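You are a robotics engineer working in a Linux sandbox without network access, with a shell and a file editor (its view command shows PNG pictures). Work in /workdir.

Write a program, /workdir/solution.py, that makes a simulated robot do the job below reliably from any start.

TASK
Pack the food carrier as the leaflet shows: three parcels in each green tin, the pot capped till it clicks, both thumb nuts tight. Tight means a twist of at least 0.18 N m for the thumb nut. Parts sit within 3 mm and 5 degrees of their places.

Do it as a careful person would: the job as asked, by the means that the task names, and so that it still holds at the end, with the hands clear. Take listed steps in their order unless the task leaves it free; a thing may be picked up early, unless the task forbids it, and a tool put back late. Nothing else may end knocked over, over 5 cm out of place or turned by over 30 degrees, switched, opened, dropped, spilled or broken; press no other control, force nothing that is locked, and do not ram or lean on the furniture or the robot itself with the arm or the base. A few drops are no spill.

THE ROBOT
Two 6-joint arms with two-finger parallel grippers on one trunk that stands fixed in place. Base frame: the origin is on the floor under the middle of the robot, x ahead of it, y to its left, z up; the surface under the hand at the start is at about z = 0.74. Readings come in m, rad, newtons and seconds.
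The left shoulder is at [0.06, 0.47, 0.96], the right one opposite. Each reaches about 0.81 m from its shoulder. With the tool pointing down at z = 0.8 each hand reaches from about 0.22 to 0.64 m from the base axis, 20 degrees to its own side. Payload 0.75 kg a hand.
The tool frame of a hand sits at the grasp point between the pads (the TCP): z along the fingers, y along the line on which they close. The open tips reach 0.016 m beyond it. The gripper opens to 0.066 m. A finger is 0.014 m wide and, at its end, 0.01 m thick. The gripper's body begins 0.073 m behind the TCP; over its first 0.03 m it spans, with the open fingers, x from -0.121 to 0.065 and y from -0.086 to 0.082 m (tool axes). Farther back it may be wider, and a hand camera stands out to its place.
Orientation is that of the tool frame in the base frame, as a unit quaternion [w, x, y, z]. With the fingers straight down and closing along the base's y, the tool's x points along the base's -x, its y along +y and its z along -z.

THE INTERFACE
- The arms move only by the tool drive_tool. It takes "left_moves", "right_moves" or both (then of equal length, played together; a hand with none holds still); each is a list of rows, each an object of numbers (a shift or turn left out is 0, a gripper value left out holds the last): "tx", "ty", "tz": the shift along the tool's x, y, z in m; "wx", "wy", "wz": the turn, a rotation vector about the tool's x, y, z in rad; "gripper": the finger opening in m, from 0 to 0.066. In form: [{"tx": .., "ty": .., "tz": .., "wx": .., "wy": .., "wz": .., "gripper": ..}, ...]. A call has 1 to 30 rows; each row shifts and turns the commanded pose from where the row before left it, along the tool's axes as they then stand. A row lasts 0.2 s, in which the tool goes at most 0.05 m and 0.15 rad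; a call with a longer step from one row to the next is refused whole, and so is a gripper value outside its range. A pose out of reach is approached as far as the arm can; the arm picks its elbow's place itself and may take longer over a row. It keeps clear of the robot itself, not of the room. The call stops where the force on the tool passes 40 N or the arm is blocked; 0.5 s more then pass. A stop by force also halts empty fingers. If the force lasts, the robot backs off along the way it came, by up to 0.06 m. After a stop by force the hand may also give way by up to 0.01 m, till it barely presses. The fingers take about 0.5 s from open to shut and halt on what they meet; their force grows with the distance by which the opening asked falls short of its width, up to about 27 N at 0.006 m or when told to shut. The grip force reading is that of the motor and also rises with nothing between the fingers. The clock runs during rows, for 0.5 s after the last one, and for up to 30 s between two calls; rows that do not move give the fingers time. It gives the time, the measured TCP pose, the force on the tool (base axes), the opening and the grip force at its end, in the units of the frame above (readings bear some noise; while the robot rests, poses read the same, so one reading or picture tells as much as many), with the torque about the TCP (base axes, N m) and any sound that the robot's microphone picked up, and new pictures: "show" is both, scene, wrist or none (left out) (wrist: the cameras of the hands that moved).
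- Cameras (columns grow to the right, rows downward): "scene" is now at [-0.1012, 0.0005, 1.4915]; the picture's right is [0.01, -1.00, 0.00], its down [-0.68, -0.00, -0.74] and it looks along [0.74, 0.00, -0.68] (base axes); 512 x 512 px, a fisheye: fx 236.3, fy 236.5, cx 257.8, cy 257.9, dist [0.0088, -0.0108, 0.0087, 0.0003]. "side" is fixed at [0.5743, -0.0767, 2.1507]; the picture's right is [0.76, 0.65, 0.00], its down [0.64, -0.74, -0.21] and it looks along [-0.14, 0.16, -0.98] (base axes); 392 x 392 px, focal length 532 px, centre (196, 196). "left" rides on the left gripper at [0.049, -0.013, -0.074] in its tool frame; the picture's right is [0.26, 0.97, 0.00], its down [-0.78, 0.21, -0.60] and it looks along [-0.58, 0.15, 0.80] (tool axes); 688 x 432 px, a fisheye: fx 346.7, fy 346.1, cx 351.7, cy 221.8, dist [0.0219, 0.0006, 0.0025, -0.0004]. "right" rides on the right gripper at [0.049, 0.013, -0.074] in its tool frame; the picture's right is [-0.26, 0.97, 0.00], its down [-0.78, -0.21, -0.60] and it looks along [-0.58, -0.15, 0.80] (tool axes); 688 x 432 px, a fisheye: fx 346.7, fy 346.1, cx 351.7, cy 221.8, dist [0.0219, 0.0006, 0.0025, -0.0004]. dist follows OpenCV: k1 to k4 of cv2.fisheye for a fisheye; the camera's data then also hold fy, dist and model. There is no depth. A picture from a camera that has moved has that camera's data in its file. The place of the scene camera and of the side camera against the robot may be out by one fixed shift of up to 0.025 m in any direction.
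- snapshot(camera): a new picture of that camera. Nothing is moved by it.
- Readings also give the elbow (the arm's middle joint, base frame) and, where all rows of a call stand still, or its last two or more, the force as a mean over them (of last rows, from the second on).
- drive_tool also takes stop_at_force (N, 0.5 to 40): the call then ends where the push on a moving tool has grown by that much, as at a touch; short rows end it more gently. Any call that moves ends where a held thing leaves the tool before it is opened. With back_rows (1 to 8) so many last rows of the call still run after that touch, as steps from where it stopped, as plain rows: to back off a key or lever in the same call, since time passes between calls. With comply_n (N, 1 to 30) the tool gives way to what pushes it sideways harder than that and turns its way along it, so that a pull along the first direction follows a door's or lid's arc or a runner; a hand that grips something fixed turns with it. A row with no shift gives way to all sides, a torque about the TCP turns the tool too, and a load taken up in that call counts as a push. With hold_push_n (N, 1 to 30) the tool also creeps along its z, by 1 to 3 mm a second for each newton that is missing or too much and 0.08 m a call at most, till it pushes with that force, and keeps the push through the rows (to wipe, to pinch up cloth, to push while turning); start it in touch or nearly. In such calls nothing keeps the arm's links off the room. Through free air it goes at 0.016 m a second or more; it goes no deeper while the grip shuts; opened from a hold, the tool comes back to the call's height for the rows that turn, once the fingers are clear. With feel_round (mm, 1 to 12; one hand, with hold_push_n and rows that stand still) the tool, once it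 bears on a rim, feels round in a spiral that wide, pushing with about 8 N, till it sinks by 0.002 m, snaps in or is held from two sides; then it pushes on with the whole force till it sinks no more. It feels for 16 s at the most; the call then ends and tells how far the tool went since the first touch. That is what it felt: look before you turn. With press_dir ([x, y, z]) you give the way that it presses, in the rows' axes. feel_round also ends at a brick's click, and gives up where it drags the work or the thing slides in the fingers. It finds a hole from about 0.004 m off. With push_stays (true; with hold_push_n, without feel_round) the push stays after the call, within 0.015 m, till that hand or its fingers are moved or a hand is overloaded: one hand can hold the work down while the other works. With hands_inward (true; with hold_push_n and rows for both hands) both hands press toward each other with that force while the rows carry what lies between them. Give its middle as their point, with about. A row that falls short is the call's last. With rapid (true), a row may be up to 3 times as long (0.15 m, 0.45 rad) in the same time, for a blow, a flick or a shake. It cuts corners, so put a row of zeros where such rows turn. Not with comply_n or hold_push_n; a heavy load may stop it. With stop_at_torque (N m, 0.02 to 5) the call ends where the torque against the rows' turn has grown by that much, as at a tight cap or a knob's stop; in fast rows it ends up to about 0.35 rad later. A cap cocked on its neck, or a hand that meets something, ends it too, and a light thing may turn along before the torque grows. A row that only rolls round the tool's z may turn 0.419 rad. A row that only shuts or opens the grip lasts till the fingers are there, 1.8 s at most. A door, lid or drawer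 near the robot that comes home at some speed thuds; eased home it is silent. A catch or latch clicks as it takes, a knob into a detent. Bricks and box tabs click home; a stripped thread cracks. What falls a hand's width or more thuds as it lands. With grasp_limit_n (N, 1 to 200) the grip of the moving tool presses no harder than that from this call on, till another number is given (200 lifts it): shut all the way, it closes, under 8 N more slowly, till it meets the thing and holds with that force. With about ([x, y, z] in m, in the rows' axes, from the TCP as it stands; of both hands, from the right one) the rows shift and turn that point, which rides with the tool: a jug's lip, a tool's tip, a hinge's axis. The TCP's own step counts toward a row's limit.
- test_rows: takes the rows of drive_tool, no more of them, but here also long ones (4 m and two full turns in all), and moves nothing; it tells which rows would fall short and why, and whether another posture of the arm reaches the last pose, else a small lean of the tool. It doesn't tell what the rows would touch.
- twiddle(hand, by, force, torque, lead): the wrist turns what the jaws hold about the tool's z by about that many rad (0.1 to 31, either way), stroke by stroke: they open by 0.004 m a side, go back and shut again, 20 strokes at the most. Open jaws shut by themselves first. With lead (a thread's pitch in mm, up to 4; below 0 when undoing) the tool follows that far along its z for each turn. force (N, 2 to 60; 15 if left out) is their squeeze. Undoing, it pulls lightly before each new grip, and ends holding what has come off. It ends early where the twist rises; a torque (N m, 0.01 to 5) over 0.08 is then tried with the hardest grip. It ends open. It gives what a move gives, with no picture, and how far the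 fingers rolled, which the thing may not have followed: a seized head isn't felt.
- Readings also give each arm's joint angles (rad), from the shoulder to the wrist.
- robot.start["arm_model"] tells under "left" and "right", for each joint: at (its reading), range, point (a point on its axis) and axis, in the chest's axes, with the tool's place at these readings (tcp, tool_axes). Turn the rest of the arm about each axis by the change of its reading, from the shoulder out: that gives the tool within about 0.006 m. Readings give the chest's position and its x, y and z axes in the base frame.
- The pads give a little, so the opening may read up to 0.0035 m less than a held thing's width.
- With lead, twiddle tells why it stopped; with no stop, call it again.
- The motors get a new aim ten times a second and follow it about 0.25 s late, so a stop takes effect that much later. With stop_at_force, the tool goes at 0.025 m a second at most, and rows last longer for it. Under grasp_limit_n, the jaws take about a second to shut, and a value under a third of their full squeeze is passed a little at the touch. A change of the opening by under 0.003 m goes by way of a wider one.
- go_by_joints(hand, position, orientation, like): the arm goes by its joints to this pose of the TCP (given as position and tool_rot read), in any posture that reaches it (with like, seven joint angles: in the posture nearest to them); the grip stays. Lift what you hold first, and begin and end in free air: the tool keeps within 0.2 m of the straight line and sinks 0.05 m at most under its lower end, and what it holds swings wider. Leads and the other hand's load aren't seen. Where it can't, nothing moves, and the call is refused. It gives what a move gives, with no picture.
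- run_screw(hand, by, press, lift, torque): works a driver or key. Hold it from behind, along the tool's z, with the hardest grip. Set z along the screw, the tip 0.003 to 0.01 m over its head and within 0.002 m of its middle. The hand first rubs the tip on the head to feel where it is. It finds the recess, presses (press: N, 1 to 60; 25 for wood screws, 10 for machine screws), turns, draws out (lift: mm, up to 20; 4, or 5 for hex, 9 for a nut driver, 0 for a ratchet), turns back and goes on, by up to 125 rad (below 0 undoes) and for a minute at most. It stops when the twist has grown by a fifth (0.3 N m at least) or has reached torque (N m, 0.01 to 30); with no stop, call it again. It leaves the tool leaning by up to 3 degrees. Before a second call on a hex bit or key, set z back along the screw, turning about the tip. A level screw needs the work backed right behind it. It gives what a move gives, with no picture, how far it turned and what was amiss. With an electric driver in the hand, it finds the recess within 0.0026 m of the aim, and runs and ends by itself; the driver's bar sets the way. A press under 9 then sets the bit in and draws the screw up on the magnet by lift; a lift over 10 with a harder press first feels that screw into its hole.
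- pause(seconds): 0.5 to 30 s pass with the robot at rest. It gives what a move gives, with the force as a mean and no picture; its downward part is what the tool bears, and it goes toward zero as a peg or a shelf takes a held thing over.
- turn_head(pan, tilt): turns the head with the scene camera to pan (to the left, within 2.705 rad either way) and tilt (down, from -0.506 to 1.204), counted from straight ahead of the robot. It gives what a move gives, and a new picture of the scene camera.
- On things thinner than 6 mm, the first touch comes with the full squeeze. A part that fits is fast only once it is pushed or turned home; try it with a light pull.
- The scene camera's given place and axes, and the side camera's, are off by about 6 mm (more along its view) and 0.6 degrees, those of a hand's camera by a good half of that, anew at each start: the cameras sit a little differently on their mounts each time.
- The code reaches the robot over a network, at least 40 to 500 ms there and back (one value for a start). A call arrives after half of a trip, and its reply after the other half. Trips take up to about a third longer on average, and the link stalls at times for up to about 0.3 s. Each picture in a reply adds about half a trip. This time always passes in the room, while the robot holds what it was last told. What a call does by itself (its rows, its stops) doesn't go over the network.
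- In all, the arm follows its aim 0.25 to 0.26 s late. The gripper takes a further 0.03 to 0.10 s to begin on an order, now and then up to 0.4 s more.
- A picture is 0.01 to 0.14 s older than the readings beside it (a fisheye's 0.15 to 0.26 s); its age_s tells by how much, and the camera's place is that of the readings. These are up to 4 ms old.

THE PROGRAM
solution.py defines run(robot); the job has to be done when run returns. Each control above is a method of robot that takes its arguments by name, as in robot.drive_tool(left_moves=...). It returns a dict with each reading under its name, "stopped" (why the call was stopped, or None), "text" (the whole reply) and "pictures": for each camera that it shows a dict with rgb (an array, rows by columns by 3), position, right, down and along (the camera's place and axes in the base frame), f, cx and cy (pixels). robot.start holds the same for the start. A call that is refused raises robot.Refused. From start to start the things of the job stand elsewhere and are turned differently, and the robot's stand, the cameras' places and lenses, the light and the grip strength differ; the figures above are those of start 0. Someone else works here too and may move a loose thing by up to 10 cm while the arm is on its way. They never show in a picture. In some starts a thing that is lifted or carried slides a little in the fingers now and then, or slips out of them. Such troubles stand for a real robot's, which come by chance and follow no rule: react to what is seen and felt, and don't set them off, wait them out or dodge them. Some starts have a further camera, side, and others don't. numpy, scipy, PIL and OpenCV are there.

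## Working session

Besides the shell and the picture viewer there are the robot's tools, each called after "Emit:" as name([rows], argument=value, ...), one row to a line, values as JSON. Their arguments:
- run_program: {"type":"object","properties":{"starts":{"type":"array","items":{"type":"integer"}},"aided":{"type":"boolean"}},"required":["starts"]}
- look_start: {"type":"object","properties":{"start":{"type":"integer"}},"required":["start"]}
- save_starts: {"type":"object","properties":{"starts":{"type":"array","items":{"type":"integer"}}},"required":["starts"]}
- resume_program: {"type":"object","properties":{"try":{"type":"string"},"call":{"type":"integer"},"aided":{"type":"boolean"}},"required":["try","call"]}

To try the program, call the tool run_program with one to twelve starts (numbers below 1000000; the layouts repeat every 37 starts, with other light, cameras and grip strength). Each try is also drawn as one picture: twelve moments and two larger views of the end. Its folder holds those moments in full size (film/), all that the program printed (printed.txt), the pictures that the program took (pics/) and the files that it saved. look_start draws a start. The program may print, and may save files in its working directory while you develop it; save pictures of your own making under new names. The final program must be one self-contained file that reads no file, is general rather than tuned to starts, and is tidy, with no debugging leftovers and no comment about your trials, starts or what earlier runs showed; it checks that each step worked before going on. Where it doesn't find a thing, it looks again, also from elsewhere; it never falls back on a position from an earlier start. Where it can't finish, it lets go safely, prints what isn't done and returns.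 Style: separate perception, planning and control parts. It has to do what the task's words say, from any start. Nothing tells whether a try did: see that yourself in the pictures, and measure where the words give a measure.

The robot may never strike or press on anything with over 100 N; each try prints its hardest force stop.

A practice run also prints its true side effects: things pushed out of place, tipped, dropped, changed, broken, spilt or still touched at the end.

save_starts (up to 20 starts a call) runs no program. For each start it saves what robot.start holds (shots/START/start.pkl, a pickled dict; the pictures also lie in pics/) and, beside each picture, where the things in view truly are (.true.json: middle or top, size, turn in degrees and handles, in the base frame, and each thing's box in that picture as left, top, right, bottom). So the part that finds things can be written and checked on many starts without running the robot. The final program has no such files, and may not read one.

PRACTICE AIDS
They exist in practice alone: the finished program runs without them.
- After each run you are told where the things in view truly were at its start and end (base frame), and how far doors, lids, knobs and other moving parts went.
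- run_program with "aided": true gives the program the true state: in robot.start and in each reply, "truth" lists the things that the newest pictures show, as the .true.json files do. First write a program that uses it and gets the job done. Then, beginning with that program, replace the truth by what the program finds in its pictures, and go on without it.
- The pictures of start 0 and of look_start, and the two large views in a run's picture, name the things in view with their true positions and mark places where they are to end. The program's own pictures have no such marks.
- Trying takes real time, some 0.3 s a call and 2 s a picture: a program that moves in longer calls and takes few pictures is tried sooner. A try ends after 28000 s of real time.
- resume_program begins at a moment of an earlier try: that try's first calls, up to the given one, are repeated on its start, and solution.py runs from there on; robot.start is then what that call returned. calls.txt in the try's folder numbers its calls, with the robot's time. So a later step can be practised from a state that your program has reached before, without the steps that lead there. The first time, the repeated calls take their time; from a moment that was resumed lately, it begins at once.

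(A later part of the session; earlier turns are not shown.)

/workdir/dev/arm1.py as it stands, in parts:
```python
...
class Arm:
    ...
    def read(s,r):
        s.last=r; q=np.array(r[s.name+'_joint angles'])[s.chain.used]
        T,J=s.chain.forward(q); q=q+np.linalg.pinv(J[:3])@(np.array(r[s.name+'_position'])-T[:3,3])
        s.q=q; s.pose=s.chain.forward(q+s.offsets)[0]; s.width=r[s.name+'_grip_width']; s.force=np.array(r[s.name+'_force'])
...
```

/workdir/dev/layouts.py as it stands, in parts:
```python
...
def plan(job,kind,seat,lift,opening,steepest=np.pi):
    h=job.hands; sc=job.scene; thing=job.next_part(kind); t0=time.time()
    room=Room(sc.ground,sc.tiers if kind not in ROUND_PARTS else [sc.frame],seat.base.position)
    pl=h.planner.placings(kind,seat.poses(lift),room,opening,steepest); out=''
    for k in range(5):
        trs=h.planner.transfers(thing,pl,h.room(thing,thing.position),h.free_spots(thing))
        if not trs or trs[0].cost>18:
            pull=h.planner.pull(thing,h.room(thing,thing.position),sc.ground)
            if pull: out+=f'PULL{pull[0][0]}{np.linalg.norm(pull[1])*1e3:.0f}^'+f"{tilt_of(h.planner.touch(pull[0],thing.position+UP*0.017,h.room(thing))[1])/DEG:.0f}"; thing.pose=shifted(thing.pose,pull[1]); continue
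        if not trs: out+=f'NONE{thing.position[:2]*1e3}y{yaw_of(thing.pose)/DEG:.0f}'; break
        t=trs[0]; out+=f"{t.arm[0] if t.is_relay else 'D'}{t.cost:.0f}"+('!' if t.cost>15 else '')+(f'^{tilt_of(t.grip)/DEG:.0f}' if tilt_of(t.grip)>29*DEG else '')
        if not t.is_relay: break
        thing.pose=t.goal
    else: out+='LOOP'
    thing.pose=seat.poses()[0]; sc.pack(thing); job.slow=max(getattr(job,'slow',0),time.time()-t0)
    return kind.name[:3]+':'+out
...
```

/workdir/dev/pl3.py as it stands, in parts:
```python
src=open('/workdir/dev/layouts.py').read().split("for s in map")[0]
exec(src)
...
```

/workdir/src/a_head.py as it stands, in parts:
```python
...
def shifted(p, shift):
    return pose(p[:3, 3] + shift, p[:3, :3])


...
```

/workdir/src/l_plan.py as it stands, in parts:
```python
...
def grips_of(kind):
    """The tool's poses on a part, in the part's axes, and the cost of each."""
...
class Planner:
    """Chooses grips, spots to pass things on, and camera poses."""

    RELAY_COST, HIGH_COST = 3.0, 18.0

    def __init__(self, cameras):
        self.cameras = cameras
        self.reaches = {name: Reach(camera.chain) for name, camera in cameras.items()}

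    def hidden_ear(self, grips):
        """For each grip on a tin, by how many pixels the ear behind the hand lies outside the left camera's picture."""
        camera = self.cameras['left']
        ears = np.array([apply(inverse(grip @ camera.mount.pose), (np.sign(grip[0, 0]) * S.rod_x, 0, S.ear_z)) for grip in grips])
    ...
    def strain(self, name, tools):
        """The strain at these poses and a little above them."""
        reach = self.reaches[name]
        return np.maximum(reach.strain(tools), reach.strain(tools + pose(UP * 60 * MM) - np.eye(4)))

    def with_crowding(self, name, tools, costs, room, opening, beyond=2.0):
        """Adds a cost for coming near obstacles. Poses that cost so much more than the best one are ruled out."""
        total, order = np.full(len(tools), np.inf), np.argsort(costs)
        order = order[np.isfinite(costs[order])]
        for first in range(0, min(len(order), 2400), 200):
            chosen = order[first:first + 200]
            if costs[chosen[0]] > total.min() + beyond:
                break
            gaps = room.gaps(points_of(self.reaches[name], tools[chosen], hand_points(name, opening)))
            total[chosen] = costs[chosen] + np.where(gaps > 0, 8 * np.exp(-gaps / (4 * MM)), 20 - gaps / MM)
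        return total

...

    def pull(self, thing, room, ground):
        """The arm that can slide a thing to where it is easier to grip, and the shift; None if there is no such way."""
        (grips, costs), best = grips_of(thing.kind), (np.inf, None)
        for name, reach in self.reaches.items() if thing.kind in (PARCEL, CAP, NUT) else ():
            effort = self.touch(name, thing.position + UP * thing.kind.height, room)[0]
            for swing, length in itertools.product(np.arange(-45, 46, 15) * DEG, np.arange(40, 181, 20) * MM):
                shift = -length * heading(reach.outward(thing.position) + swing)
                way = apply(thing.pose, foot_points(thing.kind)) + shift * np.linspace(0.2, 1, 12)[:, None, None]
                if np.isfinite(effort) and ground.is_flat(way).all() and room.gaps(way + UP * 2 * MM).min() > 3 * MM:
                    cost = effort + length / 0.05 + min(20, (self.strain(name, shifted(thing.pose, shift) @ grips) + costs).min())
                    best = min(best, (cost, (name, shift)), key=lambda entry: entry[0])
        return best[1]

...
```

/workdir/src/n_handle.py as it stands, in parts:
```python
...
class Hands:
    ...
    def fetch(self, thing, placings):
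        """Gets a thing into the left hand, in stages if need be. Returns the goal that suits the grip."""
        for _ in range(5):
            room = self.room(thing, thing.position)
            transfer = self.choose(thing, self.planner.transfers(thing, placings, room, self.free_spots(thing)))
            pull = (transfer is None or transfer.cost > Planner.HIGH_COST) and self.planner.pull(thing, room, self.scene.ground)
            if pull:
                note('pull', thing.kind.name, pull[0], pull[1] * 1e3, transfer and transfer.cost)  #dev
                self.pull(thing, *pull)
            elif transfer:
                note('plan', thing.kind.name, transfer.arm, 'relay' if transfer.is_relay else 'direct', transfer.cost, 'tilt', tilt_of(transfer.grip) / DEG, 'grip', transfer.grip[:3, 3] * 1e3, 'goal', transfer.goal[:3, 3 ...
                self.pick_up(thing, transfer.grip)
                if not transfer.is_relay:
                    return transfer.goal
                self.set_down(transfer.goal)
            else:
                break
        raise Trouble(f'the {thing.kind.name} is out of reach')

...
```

```bash
cd /workdir && python3 - <<'EOF'
p='src/l_plan.py'; s=open(p).read()
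s=s.replace("""        order = order[np.isfinite(costs[order])]
        for first in range(0, min(len(order), 2400), 200):
""","""        order = order[np.isfinite(costs[order])]
        if len(order) > self.MOST_POSES:
            order = order[(np.arange(self.MOST_POSES) ** (np.log(len(order)) / np.log(self.MOST_POSES))).astype(int)]
        for first in range(0, len(order), 200):
""")
s=s.replace("    RELAY_COST, HIGH_COST = 3.0, 18.0\n","    RELAY_COST, FAR_COST, MOST_POSES = 3.0, 6.0, 2400\n")
s=s.replace("""    def pull(self, thing, room, ground):
        \"\"\"The arm that can slide a thing to where it is easier to grip, and the shift; None if there is no such way.\"\"\"
        (grips, costs), best = grips_of(thing.kind), (np.inf, None)
""","""    def grip_cost(self, name, kind, placed):
        grips, costs = grips_of(kind)
        return (self.strain(name, placed @ grips) + costs).min()

    def is_far(self, thing):
        return min(self.grip_cost(name, thing.kind, thing.pose) for name in self.reaches) > self.FAR_COST

    def pull(self, thing, room, ground):
        \"\"\"The arm that can slide a thing to where it is easier to grip, and the shift; None if there is no such way.\"\"\"
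        best = np.inf, None
""")
s=s.replace("min(20, (self.strain(name, shifted(thing.pose, shift) @ grips) + costs).min())","min(20, self.grip_cost(name, thing.kind, shifted(thing.pose, shift)))")
open(p,'w').write(s)
p='src/n_handle.py'; s=open(p).read()
s=s.replace("(transfer is None or transfer.cost > Planner.HIGH_COST)","(transfer is None or self.planner.is_far(thing))")
open(p,'w').write(s)
p='dev/layouts.py'; s=open(p).read()
s=s.replace("trs[0].cost>18","h.planner.is_far(thing)")
open(p,'w').write(s)
EOF
export OMP_NUM_THREADS=1 OPENBLAS_NUM_THREADS=1; (python3 dev/layouts.py $(seq 0 2 36) > /tmp/la.txt 2>&1 &  python3 dev/layouts.py $(seq 1 2 35) > /tmp/lb.txt 2>&1; wait); sort -n /tmp/la.txt /tmp/lb.txt | awk 'NF>2'
```

```text
2 2s par:PULLr120^30r7D4 lid:l10^41D0
3 2s thu:r10^40D4
4 2s par:D10^32 lid:D9^41
5 2s thu:r9^35D3
6 2s par:PULLr100^25r6D3
7 2s par:D7^35
8 2s lid:D4^31
9 3s par:l13^32D3 lid:r8^31D1 thu:r16!l4D1 thu:r17!l7D4
10 2s par:D9^37 par:PULLr120^40r8D3 thu:r8^30D3
11 2s lid:D9^41 thu:r18!l7D3 thu:r18!l8D3
12 2s lid:D4^31
13 2s par:PULLr100^25r6D3
15 2s par:PULLr160^40r4D0 par:PULLr140^35r6D3 thu:r8^30D3
18 2s thu:l8^30D4
22 1s lid:r7^31D1
23 2s par:PULLr140^40r12D3 thu:r8^30D3 thu:r9^35D3
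24 2s par:r8^30D3 thu:r7^30D2
25 2s lid:r8^40D1
27 2s lid:D7^40
28 2s par:D11^32 lid:D8^44
29 2s thu:r8^30D3
32 1s lid:l10^41D0 thu:r10^35D4
33 2s par:D13^32
34 1s lid:r9^40D1 thu:r8^30D3
36 2s par:D10^37
```

```bash
cd /workdir && cat bx.sh && cat dev/hooks.py && cat rs.py && cat src/g_track.py src/g_ground.py
```

```text
#!/bin/bash
cd /workdir; cat src/a_head.py src/b_dims.py src/k_chain.py src/c_pictures.py src/d_outlines.py src/e_fit.py src/f_detect.py src/g_*.py $(ls src/l_*.py src/m_*.py src/n_*.py 2>/dev/null) dev/hooks.py "$@" > solution.py; python3 -c "import ast;ast.parse(open('/workdir/solution.py').read())"

# ---- development hooks
import pickle, io, base64, zlib, time, traceback
np.set_printoptions(precision=1,suppress=True,linewidth=220)
class Dev: robot=None; lines=[]; pictures=[]; base=0; saves={}; t0=0
class Logged:
    def __init__(s,robot): s._r=robot; s.start=robot.start; s.Refused=robot.Refused; s.log=[('start',{},robot.start)]
    def __getattr__(s,name):
        f=getattr(s._r,name)
        def g(**kw):
            r=f(**kw); s.log.append((name,kw,{k:v for k,v in r.items() if k!='pictures'})); return r
        return g
def calls(): return Dev.base+len(Dev.robot.log)-1 if Dev.robot else 0
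def note(*a): Dev.lines.append(f'{calls():3d} '+' '.join(f'{x:.2f}' if isinstance(x,float) else str(x) for x in a))
def md(d): return np.asarray(d)/([MM]*3+[DEG]*3)
def note_move(a):
    extra=[l[:200] for l in odd_lines(a.text) if not l.startswith('stop')]
    note(' ',a.name[0],'p',a.pose[:3,3]*1e3,'e',md(difference(a.pose,a.aimed)),'F',a.force,'w',a.opening*1e3,a.stopped or '',*extra)
def note_picture(p): p.i=calls(); p.marks=[]; p.state=[]; Dev.pictures.append(p)
def note_fit(*sightings):
    for s in sightings:
        if getattr(s.picture,'state',None) is not None and s.thing: s.picture.state.append((s.thing.kind.name,s.thing.pose.copy()))
        if hasattr(s.picture,'marks'): s.picture.marks.append((s.picture.project(apply(s.placed,s.points)),(s.weights>0.25)&(np.abs(s.misses())<1.5),s.visible))
def truth_of(kind,near):
    names={'carrier frame':FRAME,'ribbed tin':GREEN_TIN,'sauce tin':SAUCE_TIN,'carrier lid':LID,'steamed leaf parcel':PARCEL,'chilli paste pot':POT,'pot cap':CAP,'thumb nut':NUT}
    T=[r['truth'] for n,k,r in Dev.robot.log if r.get('truth')]
    c=[t for t in (T[-1] if T else []) if names.get(t['name']) is kind and np.linalg.norm(np.subtract(t['centre'],near))<0.09]
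    return min(c,key=lambda t:np.linalg.norm(np.subtract(t['centre'],near))) if c else None
def note_thing(tag,th,*more):
    c=apply(th.pose,(0,0,th.kind.height/2)); t=truth_of(th.kind,c)
    e='' if t is None else f"err {(c-t['centre'])*1e3} yaw {wrapped(yaw_of(th.pose)/DEG-t['yaw'],180):.1f} truetilt {t['tilt']}"
    note(tag,th.kind.name,th.position*1e3,f'yaw {yaw_of(th.pose)/DEG:.1f} tilt {tilt_of(th.pose)/DEG:.1f}',e,*more)
class Saver(pickle.Pickler):
    def persistent_id(s,o):
        if isinstance(o,type) and globals().get(o.__name__) is o and o.__module__==Dev.__module__: return ('g',o.__name__)
        if isinstance(o,Kind): return ('k',o.name)
        if isinstance(o,Logged): return ('r','')
        if isinstance(o,Picture): return ('n','')
    def reducer_override(s,o):
        if type(o).__module__==Dev.__module__ and not isinstance(o,type) and hasattr(o,'__dict__'): return object.__new__,(type(o),),o.__dict__
        return NotImplemented
class Loader(pickle.Unpickler):
    def persistent_load(s,p): return {'g':lambda:globals()[p[1]],'k':lambda:[k for k in KINDS if k.name==p[1]][0],'r':lambda:Dev.robot,'n':lambda:None}[p[0]]()
def frozen(o):
    b=io.BytesIO(); Saver(b).dump(o); return b.getvalue()
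def thawed(b): return Loader(io.BytesIO(b)).load()
def checkpoint(name,job):
    Dev.saves[calls()]=(name,frozen(job)); note('== checkpoint',name,'t',Dev.robot.log[-1][2].get('time_s',''),'cpu',time.process_time()-Dev.t0)
def dump():
    open('notes.txt','w').write('\n'.join(Dev.lines)+'\n')
    pics=[dict(i=p.i,h='left' if p.camera.chain.shoulder[1]>0 else 'right',jpg=cv2.imencode('.png',p.rgb)[1].tobytes(),joints=p.joints,opening=p.opening,marks=p.marks,state=p.state,white=p.white) for p in Dev.pictures]
    pickle.dump(dict(pics=pics,saves=Dev.saves,log=[(n,k,{a:b for a,b in r.items() if a!='pictures'}) for n,k,r in Dev.robot.log],base=Dev.base),open('log.pkl','wb'))
real_run=globals().get('run')
def run(robot):
    Dev.robot=Logged(robot); Dev.t0=time.process_time()
    try: (globals().get('body') or real_run)(Dev.robot)
    except Exception: note(traceback.format_exc()); print(calls(),[l for l in Dev.lines if 'checkpoint' in l][-1:],traceback.format_exc().splitlines()[-1])
    finally: dump()
def odd_lines(text):
    import re
    return [l for l in text.split('\n') if not re.match(r'(left|right)_(pos|tool|force|wrist|grip|finger|joint|elbow|mean)|time_s|chest|head pan|.*joints allow',l)]
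def truths(*names):
    T=[r['truth'] for n,k,r in Dev.robot.log if r.get('truth')]
    return ' '.join(f"{t['name'][-3:]}{[round(x*1e3) for x in t['centre']]}y{t['yaw']:.0f}t{t['tilt']}" for t in (T[-1] if T else []) if t['name'] in names and t['centre'][2]>0.8)
#!/usr/bin/env python3
# rs.py run:call [body file] : builds solution.py to resume from that checkpoint
import sys,pickle,base64,zlib,subprocess
run,call=sys.argv[1].split(':'); r,s=run.split('_'); D=pickle.load(open(f'/workdir/runs/{int(r):03d}_start{s}/log.pkl','rb'))
if call not in map(str,D['saves']): print({k:v[0] for k,v in D['saves'].items()}); sys.exit()
blob=base64.b64encode(zlib.compress(D['saves'][int(call)][1])).decode()
body=open(sys.argv[2]).read() if len(sys.argv)>2 else 'def resumed(job): job.work()\n'
open('/tmp/res.py','w').write(f"\nDev.base={call}\ndef body(robot): resumed(thawed(zlib.decompress(base64.b64decode('{blob}'))))\n"+body)
subprocess.run(['/workdir/bx.sh','/tmp/res.py']); print(D['saves'][int(call)][0])


# ======================================================================================
# Perception: following the parts
# ======================================================================================

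NEEDED = {FRAME: 1, GREEN_TIN: 2, SAUCE_TIN: 1, LID: 1, PARCEL: 6, POT: 1, CAP: 1, NUT: 2}


def spread_of(shift, lift, tilt, yaw):
    """How far a thing may be from where it is expected: shifts in mm, turns in degrees."""
    return np.array([shift * MM, shift * MM, lift * MM, tilt * DEG, tilt * DEG, yaw * DEG])


def refit(picture, things, spread, pivot=None, shown=None, reaches=(12, 6, 3, 3), least=0.4, rough=()):
    """Fits things that move as one to a picture of the shown ones. Returns how well the first of those fits; at 0, nothing has changed."""
    shown = shown or things
    group = Group(things, shown[0].position if pivot is None else pivot, spread)
    if rough:
        fit([Sighting(picture, shown[0], ('rim', 'rim outside'), group)], [group], rough)
    sightings = [Sighting(picture, thing, ('tip',) if thing.kind is FRAME and k else None, group) for k, thing in enumerate(shown)]
    fit(sightings, [group], reaches)
    of_all, of_visible = sightings[0].support(within=max(2.5, picture.size_of(1.2 * MM, shown[0].position)))
    note_fit(*sightings)  #dev
    note('  fit', shown[0].kind.name, md(group.error()), 'support', of_all, of_visible)  #dev
    if of_all > least and of_visible > 0.5:
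        return sightings[0].quality()
    group.move(difference(group.expected, group.pose))
    return 0.0


# Ever larger ways in which a held thing may have slid, each with the pixels over which its edges are first sought.
SLIDES = [(spread_of(0.5, 0.5, 0.4, 0.5), ()), (spread_of(1, 1.5, 0.5, 3), (16, 8)), (spread_of(1, 2, 4, 4), (24, 12, 6)),
          (spread_of(3, 6, 12, 12), (60, 40, 24, 12, 6))]


def refit_held(picture, thing, pad):
    """Fits a thing that is held at the pad to a picture. A larger slide is believed only if it fits clearly better."""
    expected, best = thing.pose, 0.0
    for spread, rough in SLIDES:
        trial = Thing(thing.kind, expected)
        quality = refit(picture, [trial], spread, pad, reaches=(5, 3, 3), least=0.12, rough=rough)
        note('    slide', float(quality))  #dev
        if quality > 1.2 * best:
            thing.pose, best = trial.pose, quality
    return best > 0


class Scene:
    """What is known of the table: the ground, the loose parts, and the carrier, which is the frame with all that is packed."""

    def __init__(self):
        self.ground, self.loose, self.carrier = None, [], []

    @property
    def things(self):
        return self.loose + self.carrier

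    @property
    def frame(self):
        return self.carrier[0]

    @property
    def tiers(self):
        return [thing for thing in self.carrier if thing.kind in ROUND_PARTS]

    @property
    def next_tier_height(self):
        return FIRST_TIER_Z + TIER_HEIGHT * (len(self.tiers) - 1)

    def chart(self, survey):
        things = survey.settle()
        self.ground = Ground(survey.pictures, things)
        note('found', [(t.kind.name, t.votes) for t in things])  #dev
        for kind, count in NEEDED.items():
            self.loose += [thing for thing in things if thing.kind is kind and not self.ground.behind_leaflet(thing.position)][:count]
        for thing in self.loose:
            if thing.kind not in ROUND_PARTS:
                thing.pose = at_height(thing.pose, self.ground.level(thing.position))

    def pack(self, thing):
        self.loose.remove(thing)
        self.carrier.append(thing)

    def level(self, kind, point):
        """The height at which a thing of this kind would lie at this spot."""
        if self.carrier:
            foot, top = self.frame.position[2], self.carrier[-1]
            if kind in ROUND_PARTS and flat_distance(point, self.frame.position) < 20 * MM:
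                return foot + self.next_tier_height
            if kind is NUT and flat_distance(point, apply(self.frame.pose, RODS)).min() < 12 * MM:
                return foot + (NUT_SEAT_Z + NUT_START_Z) / 2
            if kind is CAP and top.kind is POT and flat_distance(point, top.position) < 25 * MM:
                return top.position[2] + CAP_SEAT_Z
        floors = [thing.position[2] + (S.lid_top_z if thing.kind is LID else TIN_FLOOR_Z) for thing in self.things
                  if thing.kind in ROUND_PARTS and kind not in ROUND_PARTS and flat_distance(point, thing.position) < S.bead_r]
        return max([TABLE_Z if kind in ROUND_PARTS else float(self.ground.level(point)), *floors])

    def discover(self, picture, kind, near):
        """The unknown thing of this kind that the picture shows nearest to a point, or None."""
        found = []
        for foot in {TABLE_Z, self.level(kind, near)}:
            for sighting in detect(picture, [kind], ROUGHLY_ON_TABLE, foot):
                spot = picture.on_plane(sighting.middle, sighting.thing.position[2] + kind.level)
                level = self.level(kind, spot)
                spot = picture.on_plane(sighting.middle, level + kind.level)
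                thing = Thing(kind, upright(*spot[:2], level, yaw_of(sighting.thing.pose)))
                known = any(np.linalg.norm(other.position - thing.position) < 15 * MM for other in self.things
                            if other.kind is kind or {other.kind, kind} == {POT, CAP} and other in self.loose)
                if not known and not self.ground.behind_leaflet(spot):
                    found.append(thing)
        for thing in sorted(found, key=lambda thing: flat_distance(thing.position, near)):
            if kind.yaw_marks:
                find_yaw(thing, [picture])
            if refit(picture, [thing], spread_of(3, 0.5, 0.2, 5), reaches=(6, 3, 3)):
                return thing
        return None

    def has_moved(self, picture):
        """Whether a picture that shows a part of the carrier proves that it has gone. Else its pose is refined."""
        shown = self.tiers[-1:] + self.tiers[:-1][:1]
        if refit(picture, self.carrier, spread_of(1, 0.1, 0.01, 0.01), shown=shown, least=0.08, reaches=(6, 3, 3)):
            return False
        sighting = Sighting(picture, shown[0], ('rim',))
        sighting.measure(4)
        return sighting.visible.mean() > 0.3 and sighting.support(within=3)[1] < 0.25

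    def follow_carrier(self, picture):
        """Whether the picture shows the carrier from above. Its pose is brought up to date."""
        covers = [thing for thing in self.loose if thing.kind in ROUND_PARTS and flat_distance(thing.position, self.frame.position) < 20 * MM]
        things, tiers = self.carrier + covers, self.tiers + covers
        top, shown = tiers[-1], tiers[-1:] + tiers[:-1][:1]
        if refit(picture, things, spread_of(3, 0.1, 0.02, 2), shown=shown):
            return True
        for sighting in detect(picture, [top.kind], foot=top.position[2]):
            if flat_distance(sighting.thing.position, top.position) < 0.12:
                find_yaw(sighting.thing, [picture])
                turned = wrapped(yaw_of(sighting.thing.pose) - yaw_of(top.pose), np.pi)
                Group(things, top.position, None).move(np.r_[(sighting.thing.position - top.position)[:2], 0, 0, 0, turned])
                return refit(picture, things, spread_of(3, 0.1, 0.02, 2), shown=shown)
        return False

    def follow_rods(self, picture):
        """Corrects the carrier's pose by the tips of its rods alone."""
        group = Group(self.carrier, self.frame.position, spread_of(1, 0.1, 0.01, 0.7))
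        sighting = Sighting(picture, self.frame, ('tip',), group)
        fit([sighting], [group], (4, 3, 3))
        note_fit(sighting)  #dev
        note('  rods', md(group.error()), sighting.support('tip'))  #dev


# ======================================================================================
# Perception: the bare table, the tray and the leaflet
# ======================================================================================

class Ground:
    """Where the table is bare, and where the tray and the leaflet stand."""

    CELL = 4 * MM

    def __init__(self, pictures, things):
        (left, near), (right, far) = WORK_AREA
        x, y = np.mgrid[left:right:self.CELL, near:far:self.CELL]
        self.spots = np.stack([x, y, 0 * x + TABLE_Z], -1)
        bare, seen = np.zeros((2,) + x.shape)
        for picture in pictures:
            colours, clear = picture.sample(picture.project(self.spots))
            way = self.spots - picture.eye[:3, 3]
            weight = clear * np.clip(2 + np.hypot(way[..., 0], way[..., 1]) / way[..., 2], 0, 1)
            bright, red, yellow = shades(colours)
            bare += weight * ((bright > 0.6) & (bright < min(1.25, 245 / picture.white.max())) & (np.abs(red) < 0.05) & (np.abs(yellow) < 0.08))
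            seen += weight
        self.bare = bare / (seen + 0.05)
        self.leaflet = self._match(self._leaflet_pattern, np.arange(-6, 7, 2) * DEG)
        self.tray = self._match(self._tray_pattern, np.arange(0, 180, 3) * DEG)
        self.flat = self._flat_ground(things)

    @staticmethod
    def _leaflet_pattern(x, y):
        beside = np.abs(y) - LEAFLET_HALF_WIDTH
        before = (x < 0) & (x > -16 * MM) & (beside < 0)
        flanks = (x > 0) & (x < 40 * MM) & (beside > 0) & (beside < 24 * MM)
        return (x > 0) & (x < 40 * MM) & (beside < 0), before / before.sum() + flanks / flanks.sum()

    @staticmethod
    def _tray_pattern(x, y):
        outside = np.maximum(np.abs(x) - TRAY_HALF_SIZE[0], np.abs(y) - TRAY_HALF_SIZE[1])
        return (outside < 0) & (outside > -20 * MM), (outside > 0) & (outside < 12 * MM)

    def _match(self, pattern, yaws):
        """The pose at which a pattern's inside is covered and its outside is bare."""
        x, y = np.mgrid[-60:61, -60:61] * -self.CELL
        best = (-np.inf, None)
        for yaw in yaws:
            inside, outside = pattern(x * np.cos(yaw) + y * np.sin(yaw), y * np.cos(yaw) - x * np.sin(yaw))
            score = fftconvolve(self.bare, outside / outside.sum() - inside / inside.sum(), 'same')
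            if score.max() > best[0]:
                best = (score.max(), upright(*self.spots.reshape(-1, 3)[score.argmax()], yaw))
        self.scores = getattr(self, 'scores', []) + [round(float(best[0]), 2)]  #dev
        return best[1]

    def behind_leaflet(self, points):
        x, y, _ = np.moveaxis(apply(inverse(self.leaflet), points), -1, 0)
        return (x > 0) & (np.abs(y) < LEAFLET_HALF_WIDTH + 0.4 * np.maximum(x - 40 * MM, 0))

    def inside_tray(self, points):
        """How far these points lie within the tray's outer edge."""
        return (TRAY_HALF_SIZE - np.abs(apply(inverse(self.tray), points)[..., :2])).min(-1)

    def level(self, points):
        return np.where(self.inside_tray(points) > 0, TRAY_FLOOR_Z, TABLE_Z)

    def _flat_ground(self, things):
        """Where there is nothing but the table or the tray's floor, once these things are out of the way."""
        flat = self.bare > 0.4
        for thing in things:
            flat |= flat_distance(self.spots, thing.position) < max(thing.kind.half_size) + 0.5 * min(thing.kind.height, 40 * MM) + 8 * MM
        inside = self.inside_tray(self.spots)
        flat = ((flat & (inside < -4 * MM)) | (inside > 12 * MM)) & ~self.behind_leaflet(self.spots)
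        return cv2.medianBlur(flat.astype(np.uint8), 3)

    def is_flat(self, points):
        cells = np.rint((points[..., :2] - WORK_AREA[0]) / self.CELL).astype(int).clip(0, np.array(self.flat.shape) - 1)
        return self.flat[cells[..., 0], cells[..., 1]] > 0

    def free_spots(self, radius):
        """Spots with so much flat ground round them."""
        roomy = cv2.distanceTransform(np.pad(self.flat, 1), cv2.DIST_L2, 5)[1:-1, 1:-1] * self.CELL > radius
        spots = self.spots[::3, ::3][roomy[::3, ::3]]
        spots[:, 2] = self.level(spots)
        return spots
```

```bash
cd /workdir && ./bx.sh && wc solution.py
```

```text
  2479  13968 121014 solution.py
```

Emit:
run_program(starts=[10,15,9,33], aided=true)

```text
start 10: the program ran to its end; ended at 1417 s after 755 calls; force stops 0; side effects: none; picture: runs/024_start10/film.png
truly, at the start (base frame, m): carrier frame middle [0.375, 0.319, 0.809], turned -88.0 degrees; ribbed tin middle [0.409, 0.57, 0.759], turned -90.0 degrees; steamed leaf parcel middle [0.334, 0.113, 0.753], turned -94.0 degrees; steamed leaf parcel middle [0.393, 0.106, 0.753], turned -101.0 degrees; steamed leaf parcel middle [0.453, 0.099, 0.753], turned -95.0 degrees; ribbed tin middle [0.615, 0.61, 0.759], turned -112.0 degrees; steamed leaf parcel middle [0.356, 0.02, 0.753], turned 43.0 degrees; steamed leaf parcel middle [0.542, -0.031, 0.749], turned -12.0 degrees; steamed leaf parcel middle [0.641, -0.037, 0.749], turned -85.0 degrees; sauce tin middle [0.565, 0.352, 0.759], turned -88.0 degrees; chilli paste pot middle [0.342, -0.109, 0.753], turned 10.0 degrees; carrier lid middle [0.586, 0.125, 0.762], turned -90.0 degrees; pot cap middle [0.503, -0.148, 0.745], turned 22.0 degrees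; thumb nut middle [0.657, -0.163, 0.748], turned -70.0 degrees; thumb nut middle [0.469, -0.217, 0.748], turned 156.0 degrees; parcel tray middle [0.388, 0.059, 0.745], turned -97.0 degrees
truly, at the end (base frame, m): carrier frame middle [0.367, 0.314, 0.809], turned -88.0 degrees; ribbed tin middle [0.366, 0.314, 0.766], turned 92.0 degrees; steamed leaf parcel middle [0.365, 0.315, 0.76], turned -88.0 degrees; steamed leaf parcel middle [0.332, 0.313, 0.76], turned -87.0 degrees; steamed leaf parcel middle [0.402, 0.316, 0.76], turned -88.0 degrees; ribbed tin middle [0.366, 0.314, 0.804], turned -88.0 degrees; steamed leaf parcel middle [0.366, 0.311, 0.798], turned 92.0 degrees; steamed leaf parcel middle [0.401, 0.311, 0.798], turned 92.0 degrees; steamed leaf parcel middle [0.331, 0.308, 0.798], turned -88.0 degrees; sauce tin middle [0.367, 0.313, 0.842], turned -88.0 degrees; chilli paste pot middle [0.366, 0.312, 0.84], turned -34.0 degrees; carrier lid middle [0.366, 0.314, 0.883], turned 92.0 degrees; pot cap middle [0.366, 0.312, 0.851], turned -107.0 degrees; thumb nut middle [0.364, 0.393, 0.874], turned -20.0 degrees; thumb nut middle [0.37, 0.235, 0.874], turned -28.0 degrees; press cradle middle [0.4, -0.34, 0.748], turned -90.0 degrees
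The carrier is packed: the cap has clicked and both thumb nuts are tight.

start 15: the program ran to its end; ended at 2092 s after 1134 calls; force stops 0; side effects: none; picture: runs/024_start15/film.png
truly, at the start (base frame, m): carrier frame middle [0.369, 0.269, 0.809], turned -78.0 degrees; ribbed tin middle [0.385, 0.488, 0.759], turned -96.0 degrees; steamed leaf parcel middle [0.659, -0.075, 0.749], turned -77.0 degrees; steamed leaf parcel middle [0.376, 0.068, 0.753], turned -90.0 degrees; steamed leaf parcel middle [0.436, 0.072, 0.753], turned -84.0 degrees; ribbed tin middle [0.605, 0.559, 0.759], turned -164.0 degrees; steamed leaf parcel middle [0.405, -0.035, 0.753], turned -115.0 degrees; steamed leaf parcel middle [0.698, -0.173, 0.749], turned -47.0 degrees; steamed leaf parcel middle [0.528, -0.205, 0.749], turned -132.0 degrees; sauce tin middle [0.554, 0.345, 0.759], turned -93.0 degrees; chilli paste pot middle [0.338, -0.144, 0.753], turned -113.0 degrees; carrier lid middle [0.571, 0.124, 0.762], turned -89.0 degrees; pot cap middle [0.446, -0.179, 0.745], turned -95.0 degrees; thumb nut middle [0.577, -0.025, 0.748], turned 114.0 degrees; thumb nut middle [0.404, -0.237, 0.748], turned 177.0 degrees; parcel tray middle [0.379, 0.021, 0.745], turned -86.0 degrees
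truly, at the end (base frame, m): carrier frame middle [0.355, 0.26, 0.809], turned -76.0 degrees; ribbed tin middle [0.355, 0.26, 0.766], turned 104.0 degrees; steamed leaf parcel middle [0.355, 0.254, 0.798], turned -76.0 degrees; steamed leaf parcel middle [0.354, 0.259, 0.76], turned -76.0 degrees; steamed leaf parcel middle [0.32, 0.252, 0.76], turned 105.0 degrees; ribbed tin middle [0.355, 0.26, 0.804], turned 104.0 degrees; steamed leaf parcel middle [0.39, 0.267, 0.76], turned 103.0 degrees; steamed leaf parcel middle [0.389, 0.264, 0.798], turned -76.0 degrees; steamed leaf parcel middle [0.322, 0.246, 0.798], turned 104.0 degrees; sauce tin middle [0.354, 0.26, 0.842], turned -76.0 degrees; chilli paste pot middle [0.353, 0.26, 0.84], turned -60.0 degrees; carrier lid middle [0.354, 0.26, 0.883], turned 103.0 degrees; pot cap middle [0.353, 0.26, 0.851], turned -112.0 degrees; thumb nut middle [0.373, 0.183, 0.874], turned 101.0 degrees; thumb nut middle [0.336, 0.337, 0.874], turned 165.0 degrees; press cradle middle [0.4, -0.39, 0.748], turned -90.0 degrees
The carrier is packed: the cap has clicked and both thumb nuts are tight.

start 9: the program ran to its end; ended at 1896 s after 926 calls; force stops 0; side effects: none; picture: runs/024_start9/film.png
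truly, at the start (base frame, m): carrier frame middle [0.325, 0.107, 0.809], turned -85.0 degrees; ribbed tin middle [0.321, 0.347, 0.759], turned -84.0 degrees; steamed leaf parcel middle [0.289, -0.107, 0.753], turned -86.0 degrees; steamed leaf parcel middle [0.349, -0.106, 0.753], turned -93.0 degrees; steamed leaf parcel middle [0.409, -0.105, 0.753], turned -87.0 degrees; ribbed tin middle [0.59, 0.413, 0.759], turned -139.0 degrees; steamed leaf parcel middle [0.452, -0.322, 0.749], turned 90.0 degrees; steamed leaf parcel middle [0.322, -0.216, 0.753], turned -28.0 degrees; steamed leaf parcel middle [0.41, -0.199, 0.753], turned -91.0 degrees; sauce tin middle [0.494, 0.198, 0.759], turned -90.0 degrees; chilli paste pot middle [0.286, -0.317, 0.753], turned 48.0 degrees; carrier lid middle [0.536, -0.075, 0.762], turned -90.0 degrees; pot cap middle [0.67, -0.258, 0.745], turned 84.0 degrees; thumb nut middle [0.529, -0.196, 0.748], turned 63.0 degrees; thumb nut middle [0.384, -0.39, 0.748], turned 157.0 degrees; parcel tray middle [0.349, -0.153, 0.745], turned -89.0 degrees
truly, at the end (base frame, m): carrier frame middle [0.318, 0.111, 0.809], turned -86.0 degrees; ribbed tin middle [0.319, 0.111, 0.766], turned 94.0 degrees; steamed leaf parcel middle [0.285, 0.112, 0.76], turned -86.0 degrees; steamed leaf parcel middle [0.318, 0.112, 0.76], turned 94.0 degrees; steamed leaf parcel middle [0.355, 0.114, 0.76], turned -87.0 degrees; ribbed tin middle [0.318, 0.111, 0.804], turned -86.0 degrees; steamed leaf parcel middle [0.282, 0.103, 0.798], turned 93.0 degrees; steamed leaf parcel middle [0.352, 0.106, 0.798], turned -86.0 degrees; steamed leaf parcel middle [0.317, 0.104, 0.798], turned -86.0 degrees; sauce tin middle [0.319, 0.112, 0.842],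 turned 94.0 degrees; chilli paste pot middle [0.319, 0.112, 0.84], turned 84.0 degrees; carrier lid middle [0.318, 0.111, 0.883], turned -87.0 degrees; pot cap middle [0.319, 0.112, 0.851], turned 111.0 degrees; thumb nut middle [0.323, 0.032, 0.874], turned -19.0 degrees; thumb nut middle [0.313, 0.19, 0.874], turned 137.0 degrees; flower stamp middle [0.294, 0.645, 0.748], turned -90.0 degrees
The carrier is packed: the cap has clicked and both thumb nuts are tight.

start 33: the program ran to its end; ended at 1549 s after 859 calls; force stops 0; side effects: none; picture: runs/024_start33/film.png
truly, at the start (base frame, m): carrier frame middle [0.346, 0.27, 0.809], turned -90.0 degrees; ribbed tin middle [0.327, 0.499, 0.759], turned -87.0 degrees; steamed leaf parcel middle [0.409, -0.167, 0.749], turned -30.0 degrees; steamed leaf parcel middle [0.378, 0.016, 0.753], turned -17.0 degrees; steamed leaf parcel middle [0.611, -0.147, 0.749], turned 107.0 degrees; ribbed tin middle [0.493, 0.472, 0.759], turned -84.0 degrees; steamed leaf parcel middle [0.282, -0.065, 0.753], turned -93.0 degrees; steamed leaf parcel middle [0.332, 0.107, 0.749], turned 168.0 degrees; steamed leaf parcel middle [0.388, -0.071, 0.753], turned -54.0 degrees; sauce tin middle [0.511, 0.251, 0.759], turned -90.0 degrees; chilli paste pot middle [0.369, -0.28, 0.753], turned -58.0 degrees; carrier lid middle [0.529, 0.017, 0.762], turned -87.0 degrees; pot cap middle [0.57, -0.259, 0.745], turned -143.0 degrees; thumb nut middle [0.48, -0.214, 0.748], turned -123.0 degrees; thumb nut middle [0.326, -0.202, 0.748], turned -102.0 degrees; parcel tray middle [0.342, -0.018, 0.745], turned -90.0 degrees
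truly, at the end (base frame, m): carrier frame middle [0.337, 0.266, 0.809], turned -96.0 degrees; ribbed tin middle [0.336, 0.266, 0.766], turned 84.0 degrees; steamed leaf parcel middle [0.302, 0.267, 0.798], turned -96.0 degrees; steamed leaf parcel middle [0.302, 0.269, 0.76], turned -96.0 degrees; steamed leaf parcel middle [0.371, 0.262, 0.798], turned 85.0 degrees; ribbed tin middle [0.338, 0.266, 0.804], turned 84.0 degrees; steamed leaf parcel middle [0.371, 0.262, 0.76], turned 84.0 degrees; steamed leaf parcel middle [0.335, 0.267, 0.76], turned 85.0 degrees; steamed leaf parcel middle [0.338, 0.264, 0.798], turned 84.0 degrees; sauce tin middle [0.337, 0.266, 0.842], turned 84.0 degrees; chilli paste pot middle [0.338, 0.265, 0.84], turned -18.0 degrees; carrier lid middle [0.337, 0.266, 0.883], turned 84.0 degrees; pot cap middle [0.338, 0.265, 0.851], turned -148.0 degrees; thumb nut middle [0.345, 0.345, 0.874], turned 95.0 degrees; thumb nut middle [0.329, 0.188, 0.874], turned 128.0 degrees; press cradle middle [0.35, -0.44, 0.748], turned -90.0 degrees
The carrier is packed: the cap has clicked and both thumb nuts are tight.
```

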